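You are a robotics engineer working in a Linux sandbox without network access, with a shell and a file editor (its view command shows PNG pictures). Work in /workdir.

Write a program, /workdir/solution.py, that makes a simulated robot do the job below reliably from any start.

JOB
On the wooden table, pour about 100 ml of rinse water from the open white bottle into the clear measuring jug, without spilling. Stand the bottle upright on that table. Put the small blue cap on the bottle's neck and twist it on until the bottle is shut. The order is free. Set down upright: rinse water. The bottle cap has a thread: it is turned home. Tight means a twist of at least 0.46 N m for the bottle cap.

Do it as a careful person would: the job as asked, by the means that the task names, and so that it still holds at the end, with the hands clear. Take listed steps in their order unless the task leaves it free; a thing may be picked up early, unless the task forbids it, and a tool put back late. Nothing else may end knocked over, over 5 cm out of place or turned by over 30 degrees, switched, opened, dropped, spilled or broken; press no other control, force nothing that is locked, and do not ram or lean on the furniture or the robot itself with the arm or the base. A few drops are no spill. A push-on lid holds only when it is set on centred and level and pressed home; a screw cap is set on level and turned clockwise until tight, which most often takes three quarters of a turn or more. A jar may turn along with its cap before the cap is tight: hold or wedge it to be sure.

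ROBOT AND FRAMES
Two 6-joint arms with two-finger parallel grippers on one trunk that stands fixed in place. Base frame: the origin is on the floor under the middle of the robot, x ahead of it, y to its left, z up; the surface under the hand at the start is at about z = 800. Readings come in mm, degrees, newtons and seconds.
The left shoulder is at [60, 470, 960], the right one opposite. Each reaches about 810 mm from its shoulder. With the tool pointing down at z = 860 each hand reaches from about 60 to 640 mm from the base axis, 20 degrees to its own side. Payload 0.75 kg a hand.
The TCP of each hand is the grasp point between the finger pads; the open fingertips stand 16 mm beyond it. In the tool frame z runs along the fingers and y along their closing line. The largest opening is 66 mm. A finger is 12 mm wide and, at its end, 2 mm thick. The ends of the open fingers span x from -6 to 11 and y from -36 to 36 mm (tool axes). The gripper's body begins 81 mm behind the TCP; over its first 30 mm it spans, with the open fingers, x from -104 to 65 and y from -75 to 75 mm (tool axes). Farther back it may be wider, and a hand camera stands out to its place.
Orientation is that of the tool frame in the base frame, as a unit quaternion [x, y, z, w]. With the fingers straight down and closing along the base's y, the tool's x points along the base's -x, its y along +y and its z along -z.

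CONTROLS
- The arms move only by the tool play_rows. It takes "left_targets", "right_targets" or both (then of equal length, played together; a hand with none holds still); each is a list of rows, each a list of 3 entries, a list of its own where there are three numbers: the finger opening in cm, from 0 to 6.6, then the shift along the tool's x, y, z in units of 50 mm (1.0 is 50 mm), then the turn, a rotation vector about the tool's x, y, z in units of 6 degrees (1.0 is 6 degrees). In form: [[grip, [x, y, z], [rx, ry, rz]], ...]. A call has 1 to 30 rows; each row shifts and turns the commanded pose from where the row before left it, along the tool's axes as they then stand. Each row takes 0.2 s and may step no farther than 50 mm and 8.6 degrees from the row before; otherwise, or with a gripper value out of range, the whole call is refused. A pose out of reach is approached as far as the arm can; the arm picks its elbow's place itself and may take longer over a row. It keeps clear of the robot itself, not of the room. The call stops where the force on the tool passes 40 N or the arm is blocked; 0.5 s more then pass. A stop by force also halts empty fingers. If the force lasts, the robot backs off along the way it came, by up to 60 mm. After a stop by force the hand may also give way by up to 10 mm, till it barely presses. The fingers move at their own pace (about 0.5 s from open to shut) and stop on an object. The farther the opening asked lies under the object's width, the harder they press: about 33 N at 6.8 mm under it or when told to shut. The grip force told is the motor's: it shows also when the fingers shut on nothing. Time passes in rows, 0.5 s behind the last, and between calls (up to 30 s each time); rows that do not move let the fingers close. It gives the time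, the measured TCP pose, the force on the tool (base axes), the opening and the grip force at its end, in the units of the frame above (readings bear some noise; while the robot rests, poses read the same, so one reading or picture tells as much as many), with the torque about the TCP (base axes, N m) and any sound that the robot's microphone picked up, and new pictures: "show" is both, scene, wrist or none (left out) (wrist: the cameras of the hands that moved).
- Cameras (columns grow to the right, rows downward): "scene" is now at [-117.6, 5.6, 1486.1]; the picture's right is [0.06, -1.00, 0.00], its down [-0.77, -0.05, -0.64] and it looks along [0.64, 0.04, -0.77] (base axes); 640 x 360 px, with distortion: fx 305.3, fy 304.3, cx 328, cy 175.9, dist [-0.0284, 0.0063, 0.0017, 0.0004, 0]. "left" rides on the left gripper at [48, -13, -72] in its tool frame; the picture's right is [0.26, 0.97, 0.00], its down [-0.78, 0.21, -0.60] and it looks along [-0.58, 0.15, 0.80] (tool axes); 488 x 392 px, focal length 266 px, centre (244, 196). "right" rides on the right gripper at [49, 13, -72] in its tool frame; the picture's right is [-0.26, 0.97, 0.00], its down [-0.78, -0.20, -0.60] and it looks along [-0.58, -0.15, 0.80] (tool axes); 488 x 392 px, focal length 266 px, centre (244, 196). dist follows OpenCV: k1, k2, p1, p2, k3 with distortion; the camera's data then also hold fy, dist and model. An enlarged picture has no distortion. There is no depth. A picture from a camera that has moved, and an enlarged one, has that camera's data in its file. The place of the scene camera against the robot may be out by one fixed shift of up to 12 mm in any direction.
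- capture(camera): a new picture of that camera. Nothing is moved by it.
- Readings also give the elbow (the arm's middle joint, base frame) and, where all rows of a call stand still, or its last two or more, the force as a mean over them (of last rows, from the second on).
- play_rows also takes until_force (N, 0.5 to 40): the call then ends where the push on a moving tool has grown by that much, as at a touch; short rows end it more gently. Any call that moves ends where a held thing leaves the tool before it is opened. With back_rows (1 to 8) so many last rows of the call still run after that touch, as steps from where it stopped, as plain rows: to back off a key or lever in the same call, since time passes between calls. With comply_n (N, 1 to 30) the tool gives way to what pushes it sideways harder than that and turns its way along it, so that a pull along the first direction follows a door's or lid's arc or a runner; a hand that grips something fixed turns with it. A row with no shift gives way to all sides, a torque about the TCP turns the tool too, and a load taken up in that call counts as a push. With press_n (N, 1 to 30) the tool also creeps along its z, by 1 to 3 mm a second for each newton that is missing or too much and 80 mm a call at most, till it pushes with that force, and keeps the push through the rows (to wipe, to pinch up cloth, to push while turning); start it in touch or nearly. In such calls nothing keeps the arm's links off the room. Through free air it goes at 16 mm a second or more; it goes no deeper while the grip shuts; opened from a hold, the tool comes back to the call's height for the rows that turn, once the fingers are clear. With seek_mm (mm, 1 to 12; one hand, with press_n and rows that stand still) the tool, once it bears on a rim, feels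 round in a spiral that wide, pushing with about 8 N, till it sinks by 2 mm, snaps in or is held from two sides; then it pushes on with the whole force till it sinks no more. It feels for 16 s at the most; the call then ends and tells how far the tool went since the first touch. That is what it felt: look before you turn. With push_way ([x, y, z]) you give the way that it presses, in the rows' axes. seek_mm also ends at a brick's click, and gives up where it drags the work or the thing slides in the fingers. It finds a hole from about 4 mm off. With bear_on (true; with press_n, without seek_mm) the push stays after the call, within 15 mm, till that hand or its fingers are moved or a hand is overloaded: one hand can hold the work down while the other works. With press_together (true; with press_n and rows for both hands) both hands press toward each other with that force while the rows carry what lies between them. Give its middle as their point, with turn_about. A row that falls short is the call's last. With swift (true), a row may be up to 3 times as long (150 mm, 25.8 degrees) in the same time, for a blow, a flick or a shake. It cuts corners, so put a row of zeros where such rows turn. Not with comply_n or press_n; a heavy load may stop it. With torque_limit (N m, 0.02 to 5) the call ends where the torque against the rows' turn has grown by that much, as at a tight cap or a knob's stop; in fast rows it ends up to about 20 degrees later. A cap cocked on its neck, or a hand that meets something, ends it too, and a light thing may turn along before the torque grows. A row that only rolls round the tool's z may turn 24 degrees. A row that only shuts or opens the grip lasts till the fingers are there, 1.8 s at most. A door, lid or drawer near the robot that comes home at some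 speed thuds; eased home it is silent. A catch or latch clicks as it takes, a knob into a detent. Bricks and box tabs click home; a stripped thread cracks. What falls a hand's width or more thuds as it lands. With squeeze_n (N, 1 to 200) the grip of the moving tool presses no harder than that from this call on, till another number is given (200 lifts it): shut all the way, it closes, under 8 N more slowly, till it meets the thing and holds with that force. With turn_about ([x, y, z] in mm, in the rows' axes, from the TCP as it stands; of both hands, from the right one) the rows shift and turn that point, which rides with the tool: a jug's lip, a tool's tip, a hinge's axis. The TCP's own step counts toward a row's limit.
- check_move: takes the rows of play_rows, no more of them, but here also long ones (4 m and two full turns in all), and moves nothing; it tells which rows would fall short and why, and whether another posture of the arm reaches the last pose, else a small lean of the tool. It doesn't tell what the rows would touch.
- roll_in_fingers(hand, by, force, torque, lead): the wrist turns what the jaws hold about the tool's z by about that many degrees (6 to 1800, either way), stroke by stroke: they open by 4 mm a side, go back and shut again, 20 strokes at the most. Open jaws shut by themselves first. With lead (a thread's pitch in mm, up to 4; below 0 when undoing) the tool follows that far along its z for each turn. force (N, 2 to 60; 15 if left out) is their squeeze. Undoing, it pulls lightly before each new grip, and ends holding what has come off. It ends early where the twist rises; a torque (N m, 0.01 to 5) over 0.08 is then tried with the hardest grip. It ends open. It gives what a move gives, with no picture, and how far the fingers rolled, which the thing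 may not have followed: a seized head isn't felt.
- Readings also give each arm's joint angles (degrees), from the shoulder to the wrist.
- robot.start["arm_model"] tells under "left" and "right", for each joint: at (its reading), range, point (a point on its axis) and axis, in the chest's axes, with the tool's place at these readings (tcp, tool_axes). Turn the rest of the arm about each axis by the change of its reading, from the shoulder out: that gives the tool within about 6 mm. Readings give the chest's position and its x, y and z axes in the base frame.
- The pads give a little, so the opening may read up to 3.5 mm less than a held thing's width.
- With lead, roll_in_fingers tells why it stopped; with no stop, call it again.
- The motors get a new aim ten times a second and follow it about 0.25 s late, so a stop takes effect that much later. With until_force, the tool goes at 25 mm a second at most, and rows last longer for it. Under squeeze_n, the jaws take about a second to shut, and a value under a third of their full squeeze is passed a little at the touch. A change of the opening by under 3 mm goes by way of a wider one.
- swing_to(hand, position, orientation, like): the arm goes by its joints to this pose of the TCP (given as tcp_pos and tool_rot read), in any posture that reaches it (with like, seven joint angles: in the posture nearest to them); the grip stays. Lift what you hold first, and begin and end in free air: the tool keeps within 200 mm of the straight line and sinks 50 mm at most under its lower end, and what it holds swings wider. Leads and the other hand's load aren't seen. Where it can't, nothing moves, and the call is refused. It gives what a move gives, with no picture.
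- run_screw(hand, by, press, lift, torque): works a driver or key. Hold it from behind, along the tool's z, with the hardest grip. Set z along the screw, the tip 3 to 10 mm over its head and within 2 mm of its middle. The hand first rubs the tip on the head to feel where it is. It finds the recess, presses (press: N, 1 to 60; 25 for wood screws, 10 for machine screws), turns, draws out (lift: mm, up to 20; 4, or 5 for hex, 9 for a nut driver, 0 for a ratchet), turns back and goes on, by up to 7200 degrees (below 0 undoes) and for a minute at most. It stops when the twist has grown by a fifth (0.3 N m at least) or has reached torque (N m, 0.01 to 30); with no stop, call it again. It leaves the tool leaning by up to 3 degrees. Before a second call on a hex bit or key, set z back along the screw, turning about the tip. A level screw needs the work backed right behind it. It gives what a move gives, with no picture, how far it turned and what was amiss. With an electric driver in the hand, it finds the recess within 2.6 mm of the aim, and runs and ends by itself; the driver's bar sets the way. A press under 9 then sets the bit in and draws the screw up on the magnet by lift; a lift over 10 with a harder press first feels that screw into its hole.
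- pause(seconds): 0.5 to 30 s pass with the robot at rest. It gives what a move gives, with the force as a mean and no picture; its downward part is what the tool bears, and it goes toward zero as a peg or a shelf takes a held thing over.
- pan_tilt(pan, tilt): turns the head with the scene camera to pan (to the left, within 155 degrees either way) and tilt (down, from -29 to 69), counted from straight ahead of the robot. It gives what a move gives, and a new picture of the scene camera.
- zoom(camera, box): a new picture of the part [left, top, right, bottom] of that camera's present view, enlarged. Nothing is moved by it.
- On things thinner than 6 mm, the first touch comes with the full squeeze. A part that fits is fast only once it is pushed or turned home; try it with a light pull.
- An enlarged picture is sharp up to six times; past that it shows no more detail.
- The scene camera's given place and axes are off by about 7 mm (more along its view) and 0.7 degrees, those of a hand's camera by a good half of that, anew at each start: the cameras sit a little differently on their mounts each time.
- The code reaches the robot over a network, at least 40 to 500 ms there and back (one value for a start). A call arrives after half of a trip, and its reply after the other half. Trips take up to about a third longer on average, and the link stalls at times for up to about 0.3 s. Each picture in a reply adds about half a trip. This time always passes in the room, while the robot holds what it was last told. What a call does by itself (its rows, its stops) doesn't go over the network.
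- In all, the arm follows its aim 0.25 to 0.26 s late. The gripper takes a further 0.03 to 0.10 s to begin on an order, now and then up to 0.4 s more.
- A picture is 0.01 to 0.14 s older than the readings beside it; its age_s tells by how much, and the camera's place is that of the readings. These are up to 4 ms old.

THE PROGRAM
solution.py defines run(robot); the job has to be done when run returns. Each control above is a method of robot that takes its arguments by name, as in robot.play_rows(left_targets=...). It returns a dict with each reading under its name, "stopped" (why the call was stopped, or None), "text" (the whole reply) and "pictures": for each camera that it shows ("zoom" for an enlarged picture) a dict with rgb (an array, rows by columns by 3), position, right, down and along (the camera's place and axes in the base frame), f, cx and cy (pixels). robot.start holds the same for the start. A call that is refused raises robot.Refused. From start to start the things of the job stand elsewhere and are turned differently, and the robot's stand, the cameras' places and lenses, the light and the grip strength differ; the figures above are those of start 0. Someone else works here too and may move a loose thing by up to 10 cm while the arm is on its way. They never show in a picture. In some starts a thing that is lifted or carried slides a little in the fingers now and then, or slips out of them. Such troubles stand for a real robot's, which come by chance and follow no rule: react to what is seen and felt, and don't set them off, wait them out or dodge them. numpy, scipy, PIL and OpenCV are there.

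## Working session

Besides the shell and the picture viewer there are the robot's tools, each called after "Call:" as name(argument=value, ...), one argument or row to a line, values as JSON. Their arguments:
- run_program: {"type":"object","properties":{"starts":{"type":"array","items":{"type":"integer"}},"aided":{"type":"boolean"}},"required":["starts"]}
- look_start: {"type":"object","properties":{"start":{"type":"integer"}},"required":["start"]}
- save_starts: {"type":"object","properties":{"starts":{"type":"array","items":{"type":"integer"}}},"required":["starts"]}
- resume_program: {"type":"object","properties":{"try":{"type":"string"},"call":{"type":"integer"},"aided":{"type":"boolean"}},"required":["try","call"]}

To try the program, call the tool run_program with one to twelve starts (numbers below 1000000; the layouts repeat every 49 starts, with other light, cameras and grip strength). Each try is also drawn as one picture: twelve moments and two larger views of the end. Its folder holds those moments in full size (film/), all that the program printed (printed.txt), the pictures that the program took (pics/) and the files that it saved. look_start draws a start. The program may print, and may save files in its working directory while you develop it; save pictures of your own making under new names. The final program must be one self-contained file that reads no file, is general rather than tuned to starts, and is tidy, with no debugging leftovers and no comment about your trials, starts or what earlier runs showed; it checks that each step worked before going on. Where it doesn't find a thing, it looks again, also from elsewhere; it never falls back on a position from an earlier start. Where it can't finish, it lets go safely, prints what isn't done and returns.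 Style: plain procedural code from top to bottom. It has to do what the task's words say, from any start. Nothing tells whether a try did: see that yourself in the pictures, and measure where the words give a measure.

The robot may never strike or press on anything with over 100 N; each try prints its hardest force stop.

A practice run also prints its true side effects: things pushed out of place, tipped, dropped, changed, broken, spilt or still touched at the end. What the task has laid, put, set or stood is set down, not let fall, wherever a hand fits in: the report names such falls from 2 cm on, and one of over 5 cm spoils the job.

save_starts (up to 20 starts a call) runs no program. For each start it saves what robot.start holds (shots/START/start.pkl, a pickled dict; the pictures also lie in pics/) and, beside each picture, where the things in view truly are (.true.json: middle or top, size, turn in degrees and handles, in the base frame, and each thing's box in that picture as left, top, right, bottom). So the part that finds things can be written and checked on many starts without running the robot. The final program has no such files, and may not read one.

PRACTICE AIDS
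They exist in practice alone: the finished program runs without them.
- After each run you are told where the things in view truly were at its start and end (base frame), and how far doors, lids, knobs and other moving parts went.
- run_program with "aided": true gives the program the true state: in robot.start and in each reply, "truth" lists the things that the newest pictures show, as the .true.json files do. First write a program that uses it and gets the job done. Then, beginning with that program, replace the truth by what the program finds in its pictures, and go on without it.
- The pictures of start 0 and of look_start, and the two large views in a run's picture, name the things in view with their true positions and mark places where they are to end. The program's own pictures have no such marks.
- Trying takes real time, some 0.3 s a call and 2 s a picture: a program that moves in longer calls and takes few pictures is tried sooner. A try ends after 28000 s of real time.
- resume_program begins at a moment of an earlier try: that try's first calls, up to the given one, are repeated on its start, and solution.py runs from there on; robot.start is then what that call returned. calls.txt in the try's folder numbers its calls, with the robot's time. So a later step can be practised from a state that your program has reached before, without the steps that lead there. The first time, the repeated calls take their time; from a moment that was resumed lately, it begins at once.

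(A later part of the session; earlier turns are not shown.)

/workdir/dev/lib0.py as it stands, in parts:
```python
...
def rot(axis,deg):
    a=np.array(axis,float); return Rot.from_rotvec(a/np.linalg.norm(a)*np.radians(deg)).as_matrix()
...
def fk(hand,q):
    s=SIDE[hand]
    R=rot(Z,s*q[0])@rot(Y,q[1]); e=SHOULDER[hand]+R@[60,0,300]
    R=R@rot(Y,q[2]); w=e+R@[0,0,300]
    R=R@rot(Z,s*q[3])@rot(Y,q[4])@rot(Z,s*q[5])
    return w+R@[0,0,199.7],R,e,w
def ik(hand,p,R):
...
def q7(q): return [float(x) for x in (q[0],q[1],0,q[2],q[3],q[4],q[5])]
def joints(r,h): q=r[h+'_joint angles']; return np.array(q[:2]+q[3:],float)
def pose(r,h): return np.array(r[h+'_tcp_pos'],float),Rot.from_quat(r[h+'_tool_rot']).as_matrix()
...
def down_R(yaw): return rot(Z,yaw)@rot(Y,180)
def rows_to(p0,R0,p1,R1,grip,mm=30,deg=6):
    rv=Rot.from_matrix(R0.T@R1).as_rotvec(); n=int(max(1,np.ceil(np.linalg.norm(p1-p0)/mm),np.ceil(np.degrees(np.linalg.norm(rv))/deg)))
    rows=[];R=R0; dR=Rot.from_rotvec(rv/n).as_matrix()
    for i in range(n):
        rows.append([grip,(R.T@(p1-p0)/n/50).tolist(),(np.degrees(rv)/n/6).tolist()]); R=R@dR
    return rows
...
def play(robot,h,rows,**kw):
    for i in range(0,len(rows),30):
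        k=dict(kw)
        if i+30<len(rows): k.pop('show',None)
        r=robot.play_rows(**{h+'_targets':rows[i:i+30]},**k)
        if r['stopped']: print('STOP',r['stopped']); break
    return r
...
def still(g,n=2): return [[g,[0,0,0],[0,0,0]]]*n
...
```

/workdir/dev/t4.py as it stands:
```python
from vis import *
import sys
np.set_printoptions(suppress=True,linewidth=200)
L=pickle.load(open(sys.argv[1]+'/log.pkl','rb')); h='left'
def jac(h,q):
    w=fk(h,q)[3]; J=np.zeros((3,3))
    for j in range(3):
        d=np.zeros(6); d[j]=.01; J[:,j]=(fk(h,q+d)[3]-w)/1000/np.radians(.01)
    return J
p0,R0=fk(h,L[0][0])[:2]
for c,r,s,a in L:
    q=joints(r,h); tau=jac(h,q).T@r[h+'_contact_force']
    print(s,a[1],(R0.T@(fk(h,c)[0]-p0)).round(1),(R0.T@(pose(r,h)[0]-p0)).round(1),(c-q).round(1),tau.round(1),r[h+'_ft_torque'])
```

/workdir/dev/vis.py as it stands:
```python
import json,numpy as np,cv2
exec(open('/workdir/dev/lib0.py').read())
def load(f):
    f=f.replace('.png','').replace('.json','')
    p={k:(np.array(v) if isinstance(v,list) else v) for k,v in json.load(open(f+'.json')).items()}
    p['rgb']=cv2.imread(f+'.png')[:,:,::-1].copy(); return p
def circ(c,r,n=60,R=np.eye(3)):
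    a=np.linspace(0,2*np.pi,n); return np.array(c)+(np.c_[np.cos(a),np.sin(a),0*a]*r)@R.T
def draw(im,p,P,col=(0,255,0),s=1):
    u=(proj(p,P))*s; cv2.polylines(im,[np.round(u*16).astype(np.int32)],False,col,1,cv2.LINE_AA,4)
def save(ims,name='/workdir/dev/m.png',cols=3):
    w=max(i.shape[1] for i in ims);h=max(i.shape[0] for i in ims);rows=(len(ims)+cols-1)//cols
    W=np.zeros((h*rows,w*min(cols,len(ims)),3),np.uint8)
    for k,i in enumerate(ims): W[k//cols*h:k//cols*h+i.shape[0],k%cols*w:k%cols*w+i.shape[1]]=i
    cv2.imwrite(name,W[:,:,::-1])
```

```bash
cd /workdir/dev && python3 t4.py ../runs/018_start0
```

```text
[0.01, 0, 0] 0 [0. 0. 0.] [ 0.9 -0.3  6.6] [-0.  -0.1 -1.1 -0.2  0.5  0.1] [-0.1 -2.   1.6] [-0.28, -0.18, -0.05]
[-0.01, 0, 0] 0 [-0.  0.  0.] [ 0.7 -0.3  6.5] [-0.  -0.1 -1.  -0.2  0.5  0.1] [-0.  -1.8  1.5] [-0.27, -0.15, 0.02]
[0.01, 0, 0] 0 [0. 0. 0.] [ 0.6 -0.4  6.4] [-0.  -0.1 -1.  -0.2  0.5  0.1] [ 0.  -1.6  1.4] [-0.26, -0.16, -0.01]
[-0.01, 0, 0] 0 [-0.  0.  0.] [ 0.6 -0.3  6.4] [-0.  -0.2 -1.  -0.2  0.5  0.1] [ 0.2 -1.6  1.3] [-0.25, -0.17, -0.04]
[0.01, 0, 0] 0 [0. 0. 0.] [ 0.5 -0.3  6.3] [-0.  -0.2 -0.9 -0.2  0.4  0.1] [ 0.1 -1.6  1.2] [-0.27, -0.16, -0.05]
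[-0.01, 0, 0] 0 [-0.  0.  0.] [ 0.5 -0.3  6.3] [-0.  -0.2 -0.9 -0.2  0.4  0.1] [ 0.1 -1.5  1.1] [-0.22, -0.14, -0.06]
[0.01, 0, 0] 0 [0. 0. 0.] [ 0.4 -0.3  6.3] [-0.  -0.2 -0.9 -0.2  0.4  0.1] [ 0.5 -1.7  0.9] [-0.21, -0.14, -0.02]
[-0.01, 0, 0] 0 [-0.  0.  0.] [ 0.4 -0.3  6.3] [-0.  -0.2 -0.8 -0.2  0.4  0.1] [-0.4 -2.   0.6] [-0.25, -0.15, -0.01]
[0.25, 0, 0] 0 [0.2 0.  0. ] [ 0.2 -0.3  6.3] [-0.  -0.3 -0.6 -0.2  0.3  0.1] [-0.1 -1.7  0.6] [-0.17, -0.13, 0.01]
[0.25, 0, 0] 0 [ 0.5 -0.  -0. ] [ 0.2 -0.2  6.3] [-0.  -0.4 -0.5 -0.2  0.3  0.1] [ 0.2 -1.2  0.5] [-0.32, -0.2, -0.01]
[0.25, 0, 0] 0 [ 0.7 -0.   0. ] [ 0.2 -0.2  6.3] [-0.  -0.6 -0.4 -0.2  0.2  0.1] [-0.3 -1.   0.5] [-0.3, -0.2, 0.01]
[0.25, 0, 0] 0 [ 1.  0. -0.] [ 0.2 -0.2  6.3] [-0.  -0.7 -0.2 -0.2  0.2  0.1] [ 0.1 -1.8  0.3] [-0.17, -0.07, -0.03]
[0.25, 0, 0] 0 [ 1.2  0.  -0. ] [ 0.7 -0.2  6.3] [-0.  -0.7 -0.1 -0.2 -0.1  0.1] [-0.3 -1.8  1.7] [-0.3, -0.21, 0.02]
[0.25, 0, 0] 0 [ 1.5  0.  -0. ] [ 0.5 -0.2  6.2] [-0.  -0.8  0.1 -0.2 -0.2  0.1] [ 0.1 -1.1  0.9] [-0.2, -0.09, -0.04]
[0.25, 0, 0] 0 [ 1.7  0.  -0. ] [ 0.5 -0.2  6.3] [-0.  -0.9  0.3 -0.2 -0.2  0.1] [ 0.  -0.6 -0.6] [0.06, 0.06, -0.01]
[0.25, 0, 0] 0 [ 2.  0. -0.] [ 0.4 -0.1  7. ] [ 0.1 -1.   0.3 -0.2 -0.2  0.1] [ 0.1 -0.7 -1.7] [0.27, 0.26, 0.02]
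[0.25, 0, 0] 0 [ 2.2  0.  -0. ] [0.5 0.  7.2] [ 0.1 -1.1  0.4 -0.2 -0.2  0.1] [ 0.4 -1.1 -0.1] [-0.15, -0.1, 0.0]
[0.25, 0, 0] 0 [ 2.5  0.  -0. ] [0.5 0.  7.3] [ 0.1 -1.1  0.5 -0.2 -0.3  0.1] [-0.3 -1.6 -1.9] [0.27, 0.21, -0.01]
[0.25, 0, 0] 0 [ 2.7  0.  -0. ] [ 0.9 -0.   9.2] [ 0.1 -1.2  0.2 -0.2 -0.2  0.1] [ 0.8 -0.3 -1.9] [0.28, 0.25, -0.04]
[0.25, 0, 0] 0 [ 3.  0. -0.] [1.  0.  9.4] [ 0.1 -1.3  0.4 -0.2 -0.3  0.1] [ 0.1 -0.4 -0.1] [0.07, 0.11, 0.0]
[0.25, 0, 0] 0 [ 3.2  0.  -0. ] [1.  0.  9.5] [ 0.1 -1.4  0.5 -0.2 -0.3  0.1] [ 0.1 -0.2 -0.1] [0.04, 0.09, 0.0]
[0.25, 0, 0] 0 [ 3.5  0.  -0. ] [ 1.1 -0.2 10. ] [ 0.1 -1.5  0.5 -0.2 -0.3  0.1] [ 0.4 -0.  -1.8] [0.29, 0.25, 0.02]
[0.25, 0, 0] 0 [ 3.7  0.  -0. ] [ 1.4 -0.2 12.5] [ 0.1 -1.5  0.3 -0.2 -0.1  0.1] [-0.4  0.5 -1.7] [0.27, 0.23, 0.0]
[0.25, 0, 0] 0 [ 4.  0. -0.] [ 1.5 -0.2 12.6] [ 0.1 -1.6  0.3 -0.2 -0.2  0.1] [-0.1  0.7 -1.3] [0.29, 0.24, 0.03]
[0, 0.25, 0] 0 [ 4.   0.3 -0. ] [ 1.5 -0.2 12.7] [ 0.1 -1.6  0.3 -0.2 -0.2  0.1] [ 0.2  0.8 -1.3] [0.23, 0.26, -0.02]
[0, 0.25, 0] 0 [ 4.   0.5 -0. ] [ 1.6 -0.1 12.8] [ 0.  -1.6  0.3 -0.2 -0.2  0.1] [ 0.5  0.6 -0.1] [0.0, 0.03, 0.01]
[0, 0.25, 0] 0 [ 4.   0.8 -0. ] [ 1.6 -0.1 12.7] [ 0.  -1.6  0.2 -0.2 -0.2  0. ] [0.4 0.8 0. ] [0.0, -0.01, 0.01]
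[0, 0.25, 0] 0 [ 4.  1. -0.] [ 1.6  0.  12.7] [-0.  -1.6  0.2 -0.2 -0.2 -0. ] [-0.   0.4 -0.2] [0.03, 0.01, 0.0]
[0, 0.25, 0] 0 [ 4.   1.3 -0. ] [ 1.6  0.  12.7] [-0.1 -1.6  0.2 -0.2 -0.2 -0. ] [-0.   1.1  0.1] [-0.02, 0.02, -0.01]
[0, 0.25, 0] 0 [ 4.   1.5 -0. ] [ 1.6  0.  12.6] [-0.1 -1.6  0.2 -0.2 -0.2 -0.1] [0.2 0.8 0. ] [0.03, 0.05, 0.04]
[0, 0.25, 0] 0 [ 4.   1.8 -0. ] [ 1.6  0.2 12.6] [-0.1 -1.6  0.2 -0.2 -0.2 -0.1] [0.3 0.8 0.1] [0.0, 0.03, -0.01]
[0, 0.25, 0] 0 [ 4.  2. -0.] [ 1.5  0.3 12.6] [-0.1 -1.6  0.2 -0.2 -0.1 -0.1] [ 0.6  0.2 -1.5] [0.29, 0.25, 0.02]
[0, 0.25, 0] 0 [ 4.   2.3 -0. ] [ 2.   0.8 14.4] [-0.1 -1.6 -0.2 -0.2 -0.  -0.2] [ 0.4  1.3 -1.5] [0.28, 0.22, 0.05]
[0, 0.25, 0] 0 [ 4.   2.5 -0. ] [ 2.   0.9 14.5] [-0.1 -1.6 -0.2 -0.2  0.1 -0.2] [ 0.3  1.  -1.5] [0.24, 0.23, 0.06]
[0, 0.25, 0] 0 [ 4.   2.8 -0. ] [ 2.1  1.  14.5] [-0.1 -1.6 -0.2 -0.2  0.1 -0.2] [ 0.1  0.8 -0.5] [0.14, 0.13, 0.03]
[0, 0.25, 0] 0 [ 4.  3. -0.] [ 2.2  1.5 14.1] [-0.1 -1.5 -0.2 -0.2 -0.  -0.1] [0.6 0.7 2. ] [-0.29, -0.21, 0.05]
[0, 0.25, 0] 0 [4.  3.3 0. ] [ 2.2  1.5 13.8] [-0.1 -1.5 -0.2 -0.2 -0.  -0.2] [-0.1  0.7  1.7] [-0.22, -0.14, 0.01]
[0, 0.25, 0] 0 [4.  3.5 0. ] [ 2.1  1.6 13.7] [-0.1 -1.5 -0.1 -0.2 -0.  -0.2] [0.4 0.  0.6] [0.0, -0.01, 0.01]
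[0, 0.25, 0] 0 [4.  3.8 0. ] [ 1.9  1.8 13.7] [-0.2 -1.5 -0.1 -0.2 -0.  -0.2] [0.5 0.7 0.8] [0.04, 0.02, 0.0]
[0, 0.25, 0] 0 [4. 4. 0.] [ 1.9  1.8 13.6] [-0.2 -1.5 -0.1 -0.2 -0.  -0.3] [0.3 1.2 0.9] [-0.01, -0.03, 0.01]
[0, 0, 1] 0 [4. 4. 1.] [ 1.7  1.9 13.6] [-0.2 -1.6  0.2 -0.1 -0.3 -0.3] [ 0.2  1.  -1.3] [0.28, 0.22, 0.06]
[0, 0, 1] 0 [4. 4. 2.] [ 1.9  2.3 18.3] [-0.2 -1.7 -0.4 -0.1  0.1 -0.2] [ 0.2  1.8 -1.5] [0.29, 0.25, 0.01]
[0, 0, 1] 0 [4. 4. 3.] [ 2.   3.  18.3] [-0.1 -1.8 -0.1 -0.1 -0.1 -0.1] [-0.1  0.7 -0.2] [0.23, 0.17, 0.02]
[0, 0, 1] 0 [4. 4. 4.] [ 1.6  2.6 18.5] [-0.1 -1.8  0.2 -0.1 -0.2 -0.1] [ 0.2  0.8 -0.9] [0.3, 0.25, 0.01]
[0, 0, 1] 0 [4. 4. 5.] [ 1.7  2.7 18.5] [-0.1 -1.9  0.5 -0.1 -0.4 -0.1] [-0.1  0.6 -0.8] [0.25, 0.23, 0.02]
[0, 0, 1] 0 [4. 4. 6.] [ 1.2  2.7 18.6] [-0.1 -2.   0.8 -0.1 -0.5 -0.1] [ 0.1  0.7 -1.1] [0.3, 0.25, 0.05]
[0, 0, 1] 0 [4. 4. 7.] [ 0.6  3.  20.2] [-0.1 -2.   0.7 -0.1 -0.4 -0.1] [ 0.2  1.7 -1.4] [0.28, 0.2, -0.01]
[0, 0, 1] 0 [4. 4. 8.] [ 0.3  3.  21.5] [-0.1 -2.1  0.8 -0.1 -0.4 -0.1] [ 0.   0.7 -1.7] [0.3, 0.23, 0.0]
[0, 0, 1] 0 [4. 4. 9.] [ 0.4  2.9 23.9] [-0.1 -2.2  0.5 -0.1 -0.3 -0.1] [ 0.1  1.9 -1.2] [0.3, 0.25, 0.03]
[0, 0, 1] 0 [ 4.  4. 10.] [ 0.5  2.9 24.2] [-0.1 -2.1  0.8 -0.1 -0.4 -0.1] [ 0.4  1.4 -1.4] [0.29, 0.23, 0.03]
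[0, 0, 1] 0 [ 4.  4. 11.] [ 0.3  2.9 24.3] [-0.1 -2.2  1.  -0.1 -0.6 -0.1] [-0.3  1.6 -1.3] [0.3, 0.22, -0.02]
[0, 0, 1] 0 [ 4.  4. 12.] [-0.1  2.9 25.2] [-0.1 -2.2  1.2 -0.1 -0.6 -0.1] [ 0.2  1.4 -1.5] [0.25, 0.27, -0.02]
[0, 0, 1] 0 [ 4.  4. 13.] [-0.   3.  25.9] [-0.1 -2.3  1.3 -0.1 -0.7 -0.1] [ 0.2  1.  -1.6] [0.3, 0.24, -0.01]
[0, 0, 1] 0 [ 4.  4. 14.] [ 0.4  3.  29.6] [-0.1 -2.4  0.9 -0.1 -0.6 -0.1] [-0.3  1.3 -1.8] [0.31, 0.26, 0.01]
[0, 0, 1] 0 [ 4.  4. 15.] [ 0.2  3.  31.6] [-0.1 -2.4  0.7 -0.1 -0.4 -0.1] [ 0.3  1.9 -1.7] [0.26, 0.23, 0.01]
[0, 0, 1] 0 [ 4.  4. 16.] [ 0.8  3.  34.5] [-0.1 -2.5  0.4 -0.1 -0.2 -0.1] [ 0.1  2.2 -1.8] [0.32, 0.23, 0.03]
[0, 0, 0] 0.05 [ 4.  4. 16.] [ 0.9  3.  34.5] [-0.1 -2.4  0.3 -0.1 -0.1 -0.1] [-0.5  2.6 -1.4] [0.27, 0.21, 0.0]
[0, 0, 0] 0.05 [ 4.  4. 16.] [ 1.   2.9 34.5] [-0.1 -2.3  0.1 -0.1 -0.1 -0.1] [-0.5  3.8 -0.5] [0.08, 0.04, 0.01]
[0, 0, 0] 0.05 [ 4.  4. 16.] [ 1.1  2.9 34.4] [-0.1 -2.2  0.  -0.1  0.  -0.1] [-0.4  3.4 -0.5] [0.08, 0.06, -0.01]
[0, 0, 0] 0.05 [ 4.  4. 16.] [ 1.2  2.9 34.4] [-0.1 -2.2 -0.1 -0.1  0.1 -0.1] [-0.2  2.5 -1.2] [0.24, 0.22, 0.02]
[0, 0, 0] 0.05 [ 4.  4. 16.] [ 2.6  3.1 33.3] [-0.1 -2.1  0.  -0.1 -0.4 -0.1] [0.5 1.8 2.1] [-0.13, -0.09, 0.02]
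[0, 0, 0] 0.05 [ 4.  4. 16.] [ 2.   3.1 33.1] [-0.1 -2.  -0.  -0.1 -0.1 -0.1] [0.1 1.6 0. ] [0.26, 0.31, 0.0]
[0, 0, 0] 0.05 [ 4.  4. 16.] [ 2.1  2.8 33.1] [-0.1 -1.9 -0.1 -0.  -0.  -0.1] [-0.1  1.5  0. ] [0.24, 0.28, 0.01]
[0, 0, 0] 0.05 [ 4.  4. 16.] [ 1.5  2.8 33.5] [-0.1 -1.9 -0.3 -0.   0.3 -0.1] [ 0.1  2.3 -0.3] [-0.05, 0.02, -0.02]
[0, 0, 0] 0.05 [ 4.  4. 16.] [ 2.2  2.8 33.4] [-0.1 -1.8 -0.4 -0.   0.2 -0.1] [0.1 2.  1.4] [-0.28, -0.25, 0.03]
[0, 0, 0] 0.05 [ 4.  4. 16.] [ 2.5  2.9 32.8] [-0.1 -1.8 -0.4 -0.   0.1 -0.1] [0.3 1.4 2.5] [-0.27, -0.25, 0.0]
[0, 0, 0] 0.05 [ 4.  4. 16.] [ 2.5  3.  32.4] [-0.1 -1.7 -0.4 -0.   0.2 -0.1] [0.2 1.1 2.1] [-0.3, -0.22, 0.04]
[0, 0, 0] 0.05 [ 4.  4. 16.] [ 2.4  3.  32.1] [-0.1 -1.7 -0.4 -0.   0.3 -0.1] [0.  1.5 0.5] [-0.08, -0.07, 0.0]
```

```bash
cd /workdir/dev && cat > t5.py <<'E'
from vis import *
import sys
np.set_printoptions(suppress=True,linewidth=200)
h='left'
def jac(h,q):
    w=fk(h,q)[3]; J=np.zeros((3,3))
    for j in range(3):
        d=np.zeros(6); d[j]=.01; J[:,j]=(fk(h,q+d)[3]-w)/1000/np.radians(.01)
    return J
for run in ('017','018'):
  L=pickle.load(open(f'../runs/{run}_start0/log.pkl','rb'))
  q=np.array([joints(l[1],h) for l in L]); tau=np.array([jac(h,a).T@l[1][h+'_contact_force'] for a,l in zip(q,L)])
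  for pd in (None,1,0):
    for qd in (None,3,2):
      C=[]
      for l in L:
        p,R=fk(h,l[0])[:2]
        if pd is not None: p=p.round(pd)
        if qd: R=Rot.from_quat(Rot.from_matrix(R).as_quat().round(qd)).as_matrix()
        C.append(min(ik(h,p,R),key=lambda a:abs(a-l[0]).sum()))
      C=np.array(C); print(run,pd,qd,[np.corrcoef((C-q)[:,j],tau[:,j])[0,1].round(2) for j in range(3)],[np.polyfit((C-q)[:,j],tau[:,j],1).round(2) for j in range(3)])
E
python3 t5.py
```

```text
017 None None [np.float64(-0.42), np.float64(-0.96), np.float64(-0.08)] [array([-1.53, -0.06]), array([-2.34, -2.81]), array([-0.18,  0.15])]
017 None 3 [np.float64(-0.41), np.float64(-0.96), np.float64(-0.09)] [array([-1.5 , -0.06]), array([-2.37, -2.87]), array([-0.2 ,  0.16])]
017 None 2 [np.float64(-0.22), np.float64(-0.93), np.float64(0.06)] [array([-0.56, -0.07]), array([-2.06, -2.41]), array([0.09, 0.16])]
017 1 None [np.float64(-0.42), np.float64(-0.96), np.float64(-0.08)] [array([-1.53, -0.06]), array([-2.34, -2.81]), array([-0.18,  0.15])]
017 1 3 [np.float64(-0.42), np.float64(-0.96), np.float64(-0.09)] [array([-1.5 , -0.06]), array([-2.37, -2.87]), array([-0.2 ,  0.16])]
017 1 2 [np.float64(-0.22), np.float64(-0.93), np.float64(0.06)] [array([-0.56, -0.07]), array([-2.06, -2.41]), array([0.1 , 0.16])]
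017 0 None [np.float64(-0.4), np.float64(-0.96), np.float64(-0.08)] [array([-1.42, -0.07]), array([-2.36, -2.86]), array([-0.18,  0.16])]
017 0 3 [np.float64(-0.4), np.float64(-0.95), np.float64(-0.09)] [array([-1.39, -0.07]), array([-2.38, -2.93]), array([-0.2 ,  0.16])]
017 0 2 [np.float64(-0.22), np.float64(-0.93), np.float64(0.06)] [array([-0.53, -0.08]), array([-2.08, -2.48]), array([0.09, 0.16])]
018 None None [np.float64(-0.06), np.float64(-0.91), np.float64(-0.69)] [array([-0.23,  0.09]), array([-1.92, -2.34]), array([-1.58, -0.14])]
018 None 3 [np.float64(-0.05), np.float64(-0.91), np.float64(-0.69)] [array([-0.2 ,  0.09]), array([-1.91, -2.33]), array([-1.57, -0.14])]
018 None 2 [np.float64(-0.06), np.float64(-0.92), np.float64(-0.61)] [array([-0.2 ,  0.11]), array([-1.82, -2.26]), array([-1.3 , -0.08])]
018 1 None [np.float64(-0.05), np.float64(-0.91), np.float64(-0.69)] [array([-0.17,  0.09]), array([-1.91, -2.34]), array([-1.55, -0.13])]
018 1 3 [np.float64(-0.04), np.float64(-0.91), np.float64(-0.69)] [array([-0.15,  0.1 ]), array([-1.91, -2.33]), array([-1.55, -0.13])]
018 1 2 [np.float64(-0.05), np.float64(-0.92), np.float64(-0.61)] [array([-0.16,  0.11]), array([-1.81, -2.26]), array([-1.28, -0.06])]
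018 0 None [np.float64(-0.07), np.float64(-0.92), np.float64(-0.67)] [array([-0.28,  0.09]), array([-1.7 , -2.13]), array([-1.29, -0.01])]
018 0 3 [np.float64(-0.07), np.float64(-0.92), np.float64(-0.67)] [array([-0.25,  0.09]), array([-1.7 , -2.12]), array([-1.29, -0.01])]
018 0 2 [np.float64(-0.07), np.float64(-0.92), np.float64(-0.6)] [array([-0.24,  0.12]), array([-1.62, -2.07]), array([-1.07,  0.02])]
```

```bash
cd /workdir && cat > dev/e10.py <<'E'
def taus(r,h):
    q=joints(r,h); w=fk(h,q)[3]; R=fk(h,q)[1]; t=np.zeros(6)
    for j in range(6):
        d=np.zeros(6); d[j]=.01; f=fk(h,q+d)
        if j<3: t[j]=(f[3]-w)/1000/np.radians(.01)@r.get(h+'_mean force',r[h+'_contact_force'])
        else: t[j]=Rot.from_matrix(f[1]@R.T).as_rotvec()/np.radians(.01)@r[h+'_ft_torque']
    return t
def run(robot):
    np.set_printoptions(suppress=True,linewidth=200)
    r=robot.start; h='left'; L=[]
    q=joints(r,h); p=np.array([330.,220,1000]); R=down_R(0)
    r=play(robot,h,rows_to(*pose(r,h),pose(r,h)[0]+[0,60,50],pose(r,h)[1],0))
    c=min(ik(h,p,R),key=lambda a:abs(a-q).sum())
    r=robot.swing_to(hand=h,position=p.tolist(),orientation=Rot.from_matrix(R).as_quat().tolist(),like=q7(c))
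    def go(p1,R1):
        nonlocal p,R,c,r
        r=robot.play_rows(left_targets=[[0,(R.T@(p1-p)/50).tolist(),(np.degrees(Rot.from_matrix(R.T@R1).as_rotvec())/6).tolist()]]+still(0,3))
        p,R=p1,R1; c=min(ik(h,p,R),key=lambda a:abs(a-c).sum())
        print(p.round(2),pose(r,h)[0],(c-joints(r,h)).round(2),taus(r,h).round(2))
    go(p,R)
    for i in range(3): go(*fk(h,c+taus(r,h)/[2.6,2.6,2.6,1.5,1.5,1.5])[:2])
    for ax in (X,Z):
        print()
        for s in [1]*8+[-1]*16+[1]*8: go(p+ax*s*.2,R)
    print()
    for s in [1]*6+[-1]*12: go(p,rot(Y,.04*s)@R)
E
cat dev/lib0.py dev/e10.py > solution.py
```

```text
(no output)
```

Call:
resume_program(
  try="runs/014_start0",
  call=68,
)

```text
start 0: the program ran to its end; ended at 246 s after 88 calls; force stops 0; side effects: water bottle is still touched; water bottle/cap is still touched; picture: runs/019_start0/film.png
truly, at the start (base frame, mm): rinse water bottle middle [464.0, 37.0, 894.0], turned -25.0 degrees; measuring jug middle [719.0, -169.0, 872.0], turned -81.0 degrees; ring stand top [850.0, 50.0, 800.0], turned -90.0 degrees; bottle cap middle [420.0, 180.0, 808.0], turned -90.0 degrees
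truly, at the end (base frame, mm): rinse water bottle middle [368.0, 90.0, 894.0], turned -18.0 degrees; measuring jug middle [719.0, -169.0, 872.0], turned -81.0 degrees; ring stand top [850.0, 50.0, 800.0], turned -90.0 degrees; bottle cap middle [330.0, 220.0, 978.0], turned -106.0 degrees
[330.8  216.46 995.6 ] [330.  217.  989.4] [-0.04 -0.74 -0.3   0.01  0.06 -0.13] [-0.1  -0.28  0.88  0.01 -0.31 -0.01]
[330.8  216.46 995.8 ] [330.  217.  989.4] [-0.04 -0.74 -0.33  0.01  0.1  -0.13] [-0.13  0.01  0.4   0.03 -0.25  0.01]
[330.8  216.46 996.  ] [329.7 217.3 989.6] [-0.04 -0.75 -0.26  0.01 -0.07 -0.13] [ 0.02  0.08  1.47  0.04 -0.3  -0.  ]

[330.8  216.46 996.  ] [329.8 217.2 989.7] [-0.06 -0.73 -0.28  0.03 -0.03 -0.15] [-0.05 -0.02  1.04  0.03 -0.32  0.01]
[330.8  216.46 996.  ] [329.8 217.2 989.8] [-0.07 -0.71 -0.31  0.06  0.   -0.17] [ 0.08  0.02  0.03  0.02 -0.01  0.04]
[330.8  216.46 996.  ] [329.9 217.3 989.8] [-0.08 -0.69 -0.33  0.09  0.03 -0.19] [ 0.   -0.31  0.29  0.03 -0.06 -0.  ]
[330.8  216.46 996.  ] [329.8 217.2 989.7] [-0.1  -0.68 -0.36  0.12  0.07 -0.21] [-0.13  0.07 -0.2  -0.    0.   -0.02]
[330.8  216.46 996.  ] [329.8 217.3 989.7] [-0.11 -0.66 -0.38  0.14  0.1  -0.23] [-0.23 -0.14 -0.37  0.01 -0.01  0.01]
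[330.8  216.46 996.  ] [329.8 217.3 989.7] [-0.13 -0.64 -0.4   0.17  0.14 -0.25] [-0.02 -0.33  0.2   0.02 -0.01 -0.02]
[330.8  216.46 996.  ] [329.8 217.2 989.7] [-0.11 -0.66 -0.38  0.14  0.1  -0.23] [-0.1  -0.6   0.86  0.01 -0.06 -0.04]
[330.8  216.46 996.  ] [329.9 217.1 989.8] [-0.1  -0.68 -0.26  0.12  0.07 -0.21] [-0.17 -0.56  0.78  0.   -0.07  0.01]
[330.8  216.46 996.  ] [329.9 217.  989.9] [-0.08 -0.69 -0.23  0.09  0.03 -0.19] [-0.   -0.21  0.47 -0.01 -0.09  0.02]
[330.8  216.46 996.  ] [330.  217.  989.9] [-0.07 -0.81 -0.21  0.06  0.   -0.17] [ 0.05 -0.3   0.3   0.   -0.07 -0.01]
[330.8  216.46 996.  ] [330.  217.  989.9] [-0.06 -0.83 -0.18  0.03 -0.03 -0.15] [-0.02 -0.16  0.29  0.02 -0.08  0.02]
[330.8  216.46 996.  ] [330.  217.  989.9] [-0.04 -0.85 -0.16  0.01 -0.07 -0.13] [ 0.05 -0.32  0.22  0.01 -0.06  0.02]
[330.8  216.46 996.  ] [330.1 217.  989.9] [-0.03 -0.87 -0.14 -0.02 -0.1  -0.11] [ 0.01 -0.3   0.13  0.03 -0.04  0.01]
[330.8  216.46 996.  ] [330.  217.  989.8] [-0.01 -0.89 -0.11 -0.05 -0.14 -0.09] [-0.09 -0.37 -1.13 -0.02  0.3  -0.05]
[330.8  216.46 996.  ] [329.9 217.  989.6] [ 0.   -0.91 -0.09 -0.08 -0.17 -0.07] [-0.16 -0.35 -0.99  0.03  0.24 -0.  ]
[330.8  216.46 996.  ] [329.8 217.1 989.5] [ 0.02 -0.93 -0.17 -0.1  -0.2  -0.05] [-0.26 -0.12 -0.54 -0.03  0.03 -0.03]
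[330.8  216.46 996.  ] [329.8 217.1 989.5] [ 0.03 -0.95 -0.14 -0.13 -0.24 -0.03] [-0.09 -0.2   0.15  0.03  0.06  0.02]
[330.8  216.46 996.  ] [329.8 217.1 989.5] [ 0.05 -0.96 -0.12 -0.16 -0.27 -0.01] [-0.05 -0.45  0.01  0.01  0.01 -0.01]
```

```bash
cd /workdir && cat runs/019_start0/printed.txt
```

```text
[ 330.  220. 1000.] [329.8 218.6 987.4] [-0.1  -2.01  0.12 -0.1  -0.11  0.3 ] [ 0.23  3.05 -1.92  0.09  0.34 -0.05]
[331.91 217.18 996.22] [330.1 218.4 987.5] [-0.01 -0.84 -0.62 -0.04  0.22  0.06] [ 0.25  0.87  1.55  0.04 -0.36 -0.02]
[330.18 217.81 991.01] [330.1 218.5 987.4] [ 0.08 -0.5  -0.02 -0.01 -0.02  0.05] [ 0.2  -0.91 -1.4   0.03  0.38  0.04]
[330.8  216.46 996.  ] [329.9 218.7 987.5] [ 0.16 -0.85 -0.56  0.01  0.13  0.07] [ 0.08 -0.41  1.11  0.04  0.28  0.02]

[331.   216.46 996.  ] [330.1 218.5 987.7] [ 0.14 -0.82 -0.59  0.01  0.14  0.05] [-0.01 -0.19  0.85  0.03  0.28 -0.01]
[331.2  216.46 996.  ] [330.3 218.4 987.9] [ 0.12 -0.8  -0.53  0.01  0.15  0.03] [-0.04 -0.06  0.77  0.03  0.26  0.03]
[331.4  216.46 996.  ] [330.2 218.2 988.2] [ 0.1  -0.77 -0.56  0.01  0.15  0.01] [-0.02  0.02  1.3   0.04  0.01  0.01]
[331.6  216.46 996.  ] [330.4 218.1 988.4] [ 0.08 -0.74 -0.5   0.01  0.16 -0.01] [ 0.05 -0.02  1.2   0.06  0.04 -0.02]
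[331.8  216.46 996.  ] [330.6 218.  988.6] [ 0.05 -0.72 -0.53  0.01  0.17 -0.03] [-0.12 -0.1   0.95  0.03  0.02 -0.02]
[332.   216.46 996.  ] [330.8 217.9 989. ] [ 0.03 -0.69 -0.57  0.    0.18 -0.05] [-0.04  0.08  0.92  0.03  0.01 -0.01]
[332.2  216.46 996.  ] [330.9 217.8 989.2] [ 0.01 -0.66 -0.5   0.    0.18 -0.07] [-0.01 -0.29  1.32  0.01 -0.01 -0.01]
[332.4  216.46 996.  ] [331.1 217.6 989.5] [-0.01 -0.64 -0.53  0.    0.19 -0.09] [-0.    0.03  2.3   0.02 -0.35 -0.01]
[332.2  216.46 996.  ] [331.5 217.3 989.6] [ 0.01 -0.66 -0.4   0.    0.18 -0.07] [ 0.02  0.05  2.06  0.03 -0.26 -0.02]
[332.   216.46 996.  ] [331.5 217.3 989.7] [ 0.03 -0.69 -0.37  0.    0.18 -0.05] [ 0.02  0.09  0.28  0.04 -0.03  0.01]
[331.8  216.46 996.  ] [331.5 217.3 989.7] [ 0.05 -0.72 -0.33  0.01  0.17 -0.03] [-0.03  0.28  0.38  0.07 -0.07 -0.  ]
[331.6  216.46 996.  ] [331.6 217.3 989.8] [ 0.08 -0.74 -0.3   0.01  0.16 -0.01] [-0.05  0.1   0.21  0.05 -0.08  0.07]
[331.4  216.46 996.  ] [331.5 217.3 989.7] [ 0.1  -0.77 -0.26  0.01  0.15  0.01] [-0.16  0.19 -0.87  0.05  0.26  0.02]
[331.2  216.46 996.  ] [331.4 217.3 989.5] [ 0.12 -0.8  -0.23  0.01  0.15  0.03] [-0.17  0.05 -0.93  0.01  0.17 -0.04]
[331.   216.46 996.  ] [331.3 217.4 989.5] [ 0.14 -0.82 -0.19  0.01  0.14  0.05] [-0.2   0.29 -0.41  0.04 -0.01 -0.02]
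[330.8  216.46 996.  ] [331.2 217.4 989.4] [ 0.16 -0.85 -0.16  0.01  0.13  0.07] [-0.11  0.38 -0.23  0.03 -0.02 -0.03]
[330.6  216.46 996.  ] [331.1 217.4 989.4] [ 0.18 -0.88 -0.23  0.01  0.12  0.09] [-0.34  0.26 -0.33  0.01 -0.01 -0.03]
[330.4  216.46 996.  ] [330.7 217.4 989.3] [ 0.1  -0.91 -0.19  0.01  0.12  0.02] [-0.48  0.71 -1.13  0.03  0.06 -0.03]
[330.2  216.46 996.  ] [330.3 217.2 989. ] [ 0.12 -0.93 -0.26  0.01  0.11 -0.06] [-0.32  0.36 -2.01  0.02  0.38 -0.06]
[330.   216.46 996.  ] [330.2 217.3 988.8] [ 0.04 -0.96 -0.22  0.01  0.2  -0.04] [-0.03  0.68 -1.29  0.01  0.12 -0.02]
[329.8  216.46 996.  ] [330.1 217.4 988.6] [ 0.06 -0.99 -0.19  0.01  0.2  -0.02] [-0.    0.69 -1.06  0.03  0.11  0.02]
[329.6  216.46 996.  ] [330.  217.5 988.6] [ 0.08 -1.01 -0.26  0.01  0.19 -0.  ] [-0.15  0.85  0.11 -0.01 -0.12 -0.03]
[329.4  216.46 996.  ] [329.9 217.4 988.6] [ 0.11 -0.94 -0.22  0.01  0.08  0.02] [-0.22  0.87  0.17  0.03 -0.11 -0.01]
[329.2  216.46 996.  ] [329.9 217.4 988.7] [ 0.13 -0.97 -0.19  0.01  0.07  0.04] [-0.24  0.86  0.13  0.04 -0.12 -0.04]
[329.4  216.46 996.  ] [329.8 217.5 988.6] [ 0.11 -0.94 -0.22  0.01  0.08  0.02] [-0.02  0.99 -0.55  0.01 -0.1   0.02]
[329.6  216.46 996.  ] [329.7 217.5 988.6] [ 0.08 -0.91 -0.26  0.01  0.09 -0.  ] [-0.11  0.95 -0.19 -0.01 -0.06 -0.04]
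[329.8  216.46 996.  ] [329.6 217.6 988.6] [ 0.06 -0.89 -0.29  0.01  0.1  -0.02] [-0.34  0.29 -0.94  0.    0.21 -0.05]
[330.   216.46 996.  ] [329.5 217.5 988.5] [ 0.04 -0.86 -0.32  0.01  0.2  -0.04] [-0.13  0.4  -0.8   0.03  0.2  -0.01]
[330.2  216.46 996.  ] [329.4 217.5 988.4] [ 0.02 -0.83 -0.46  0.01  0.21 -0.06] [-0.12  0.51 -0.68  0.02  0.2  -0.02]
[330.4  216.46 996.  ] [329.4 217.5 988.4] [ 0.   -0.81 -0.49  0.01  0.22 -0.08] [-0.06  0.45 -0.56  0.    0.13 -0.01]
[330.6  216.46 996.  ] [329.4 217.5 988.5] [-0.02 -0.78 -0.53  0.01  0.22 -0.11] [ 0.11  0.65  0.62  0.01 -0.11  0.03]
[330.8  216.46 996.  ] [329.4 217.5 988.6] [-0.04 -0.75 -0.56  0.01  0.23 -0.13] [-0.03  0.51  0.47 -0.   -0.08  0.  ]

[330.8  216.46 996.2 ] [329.5 217.4 988.8] [-0.04 -0.76 -0.49  0.01  0.27 -0.13] [-0.09  0.35  1.49 -0.01 -0.25 -0.03]
[330.8  216.46 996.4 ] [329.6 217.3 989. ] [-0.04 -0.77 -0.52  0.01  0.21 -0.13] [-0.25  0.31  1.28 -0.01 -0.23 -0.02]
[330.8  216.46 996.6 ] [329.7 217.1 989.3] [-0.04 -0.77 -0.55  0.01  0.24 -0.13] [-0.27  0.23  1.03  0.   -0.13 -0.03]
[330.8  216.46 996.8 ] [329.7 217.1 989.4] [-0.04 -0.78 -0.48  0.01  0.28 -0.13] [ 0.    0.11  0.25  0.02 -0.06 -0.  ]
[330.8  216.46 997.  ] [329.7 217.2 989.4] [-0.04 -0.79 -0.51  0.01  0.32 -0.13] [ 0.31  0.57 -0.42  0.   -0.01 -0.  ]
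[330.8  216.46 997.2 ] [330.2 217.6 989.4] [ 0.06 -0.8  -0.54  0.01  0.35 -0.13] [ 0.38  0.18  0.27  0.01 -0.02  0.01]
[330.8  216.46 997.4 ] [330.2 217.6 989.5] [ 0.06 -0.8  -0.57  0.01  0.39 -0.13] [ 0.16  0.39  1.13 -0.01 -0.33  0.01]
[330.8  216.46 997.6 ] [330.3 217.4 989.7] [ 0.06 -0.81 -0.6   0.01  0.43 -0.13] [ 0.05  0.52  1.09  0.02 -0.31 -0.  ]
[330.8  216.46 997.4 ] [330.3 217.4 989.9] [ 0.06 -0.8  -0.57  0.01  0.39 -0.13] [ 0.07  0.47  1.29 -0.02 -0.35 -0.01]
[330.8  216.46 997.2 ] [330.4 217.3 990. ] [ 0.06 -0.8  -0.44  0.01  0.25 -0.13] [-0.2  -0.08  1.16 -0.03 -0.13 -0.01]
[330.8  216.46 997.  ] [330.5 217.2 990.2] [ 0.06 -0.79 -0.41  0.01  0.22 -0.13] [-0.19 -0.14  1.02 -0.01 -0.11 -0.02]
[330.8  216.46 996.8 ] [330.5 217.2 990.2] [ 0.06 -0.78 -0.38  0.01  0.18 -0.13] [-0.05 -0.13  0.84  0.03 -0.11 -0.01]
[330.8  216.46 996.6 ] [330.6 217.2 990.3] [ 0.06 -0.77 -0.25  0.01  0.14 -0.13] [ 0.02 -0.22  0.7   0.01 -0.13 -0.03]
[330.8  216.46 996.4 ] [330.6 217.1 990.4] [ 0.06 -0.77 -0.22  0.01  0.11 -0.13] [-0.21 -0.09  0.58  0.02 -0.09 -0.01]
[330.8  216.46 996.2 ] [330.6 217.  990.5] [ 0.06 -0.76 -0.19  0.01  0.07 -0.13] [-0.16 -0.1   0.51  0.01 -0.08 -0.02]
[330.8  216.46 996.  ] [330.5 216.8 990.5] [-0.04 -0.75 -0.16  0.01  0.03 -0.13] [-0.28 -0.21  0.25  0.02  0.03 -0.05]
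[330.8  216.46 995.8 ] [330.4 216.8 990.4] [-0.04 -0.74 -0.13  0.01 -0.   -0.13] [-0.27 -0.14 -0.57  0.02  0.06 -0.02]
[330.8  216.46 995.6 ] [330.3 216.8 990.3] [-0.04 -0.74 -0.1   0.01 -0.04 -0.13] [-0.27  0.05 -0.55 -0.03  0.08 -0.07]
[330.8  216.46 995.4 ] [330.3 216.8 990.1] [-0.04 -0.73 -0.07  0.01  0.02 -0.13] [-0.07 -0.21 -1.53  0.01  0.32 -0.02]
[330.8  216.46 995.2 ] [330.2 216.8 989.9] [-0.04 -0.72 -0.14  0.01 -0.02 -0.13] [-0.14 -0.31 -1.4  -0.02  0.35 -0.03]
[330.8  216.46 995.  ] [330.1 216.9 989.8] [-0.04 -0.71 -0.11  0.01 -0.05 -0.13] [-0.08  0.1  -0.77  0.03  0.16 -0.01]
[330.8  216.46 994.8 ] [330.  216.9 989.7] [-0.04 -0.71 -0.08  0.01 -0.09 -0.13] [-0.2   0.17 -0.61  0.03  0.16 -0.03]
[330.8  216.46 994.6 ] [330.2 216.8 989.6] [-0.04 -0.7  -0.16  0.01 -0.03 -0.13] [ 0.24 -0.14 -0.69  0.03 -0.21  0.03]
[330.8  216.46 994.4 ] [330.2 216.9 989.6] [-0.04 -0.69 -0.13  0.01 -0.06 -0.13] [ 0.16 -0.47  0.29  0.01 -0.23 -0.  ]
[330.8  216.46 994.6 ] [330.2 216.8 989.6] [-0.04 -0.7  -0.06  0.01 -0.03 -0.13] [-0.01 -0.5   0.69  0.05 -0.23 -0.01]
[330.8  216.46 994.8 ] [330.2 216.8 989.6] [-0.04 -0.71 -0.08  0.01  0.01 -0.13] [-0.16 -0.15  0.05  0.01 -0.11  0.02]
[330.8  216.46 995.  ] [330.1 216.9 989.5] [-0.04 -0.71 -0.21  0.01  0.05 -0.13] [-0.11 -0.02 -0.8   0.03 -0.06 -0.  ]
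[330.8  216.46 995.2 ] [330.  217.  989.3] [-0.04 -0.72 -0.24  0.01  0.08 -0.13] [ 0.02 -0.02 -0.79  0.03 -0.08  0.02]
[330.8  216.46 995.4 ] [330.  217.  989.3] [-0.04 -0.73 -0.27  0.01  0.02 -0.13] [ 0.08 -0.21  1.12  0.09 -0.37  0.06]
[330.8  216.46 995.6 ] [330.  217.  989.4] [-0.04 -0.74 -0.3   0.01  0.06 -0.13] [-0.1  -0.28  0.88  0.01 -0.31 -0.01]
[330.8  216.46 995.8 ] [330.  217.  989.4] [-0.04 -0.74 -0.33  0.01  0.1  -0.13] [-0.13  0.01  0.4   0.03 -0.25  0.01]
[330.8  216.46 996.  ] [329.7 217.3 989.6] [-0.04 -0.75 -0.26  0.01 -0.07 -0.13] [ 0.02  0.08  1.47  0.04 -0.3  -0.  ]

[330.8  216.46 996.  ] [329.8 217.2 989.7] [-0.06 -0.73 -0.28  0.03 -0.03 -0.15] [-0.05 -0.02  1.04  0.03 -0.32  0.01]
[330.8  216.46 996.  ] [329.8 217.2 989.8] [-0.07 -0.71 -0.31  0.06  0.   -0.17] [ 0.08  0.02  0.03  0.02 -0.01  0.04]
[330.8  216.46 996.  ] [329.9 217.3 989.8] [-0.08 -0.69 -0.33  0.09  0.03 -0.19] [ 0.   -0.31  0.29  0.03 -0.06 -0.  ]
[330.8  216.46 996.  ] [329.8 217.2 989.7] [-0.1  -0.68 -0.36  0.12  0.07 -0.21] [-0.13  0.07 -0.2  -0.    0.   -0.02]
[330.8  216.46 996.  ] [329.8 217.3 989.7] [-0.11 -0.66 -0.38  0.14  0.1  -0.23] [-0.23 -0.14 -0.37  0.01 -0.01  0.01]
[330.8  216.46 996.  ] [329.8 217.3 989.7] [-0.13 -0.64 -0.4   0.17  0.14 -0.25] [-0.02 -0.33  0.2   0.02 -0.01 -0.02]
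[330.8  216.46 996.  ] [329.8 217.2 989.7] [-0.11 -0.66 -0.38  0.14  0.1  -0.23] [-0.1  -0.6   0.86  0.01 -0.06 -0.04]
[330.8  216.46 996.  ] [329.9 217.1 989.8] [-0.1  -0.68 -0.26  0.12  0.07 -0.21] [-0.17 -0.56  0.78  0.   -0.07  0.01]
[330.8  216.46 996.  ] [329.9 217.  989.9] [-0.08 -0.69 -0.23  0.09  0.03 -0.19] [-0.   -0.21  0.47 -0.01 -0.09  0.02]
[330.8  216.46 996.  ] [330.  217.  989.9] [-0.07 -0.81 -0.21  0.06  0.   -0.17] [ 0.05 -0.3   0.3   0.   -0.07 -0.01]
[330.8  216.46 996.  ] [330.  217.  989.9] [-0.06 -0.83 -0.18  0.03 -0.03 -0.15] [-0.02 -0.16  0.29  0.02 -0.08  0.02]
[330.8  216.46 996.  ] [330.  217.  989.9] [-0.04 -0.85 -0.16  0.01 -0.07 -0.13] [ 0.05 -0.32  0.22  0.01 -0.06  0.02]
[330.8  216.46 996.  ] [330.1 217.  989.9] [-0.03 -0.87 -0.14 -0.02 -0.1  -0.11] [ 0.01 -0.3   0.13  0.03 -0.04  0.01]
[330.8  216.46 996.  ] [330.  217.  989.8] [-0.01 -0.89 -0.11 -0.05 -0.14 -0.09] [-0.09 -0.37 -1.13 -0.02  0.3  -0.05]
[330.8  216.46 996.  ] [329.9 217.  989.6] [ 0.   -0.91 -0.09 -0.08 -0.17 -0.07] [-0.16 -0.35 -0.99  0.03  0.24 -0.  ]
[330.8  216.46 996.  ] [329.8 217.1 989.5] [ 0.02 -0.93 -0.17 -0.1  -0.2  -0.05] [-0.26 -0.12 -0.54 -0.03  0.03 -0.03]
[330.8  216.46 996.  ] [329.8 217.1 989.5] [ 0.03 -0.95 -0.14 -0.13 -0.24 -0.03] [-0.09 -0.2   0.15  0.03  0.06  0.02]
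[330.8  216.46 996.  ] [329.8 217.1 989.5] [ 0.05 -0.96 -0.12 -0.16 -0.27 -0.01] [-0.05 -0.45  0.01  0.01  0.01 -0.01]
```

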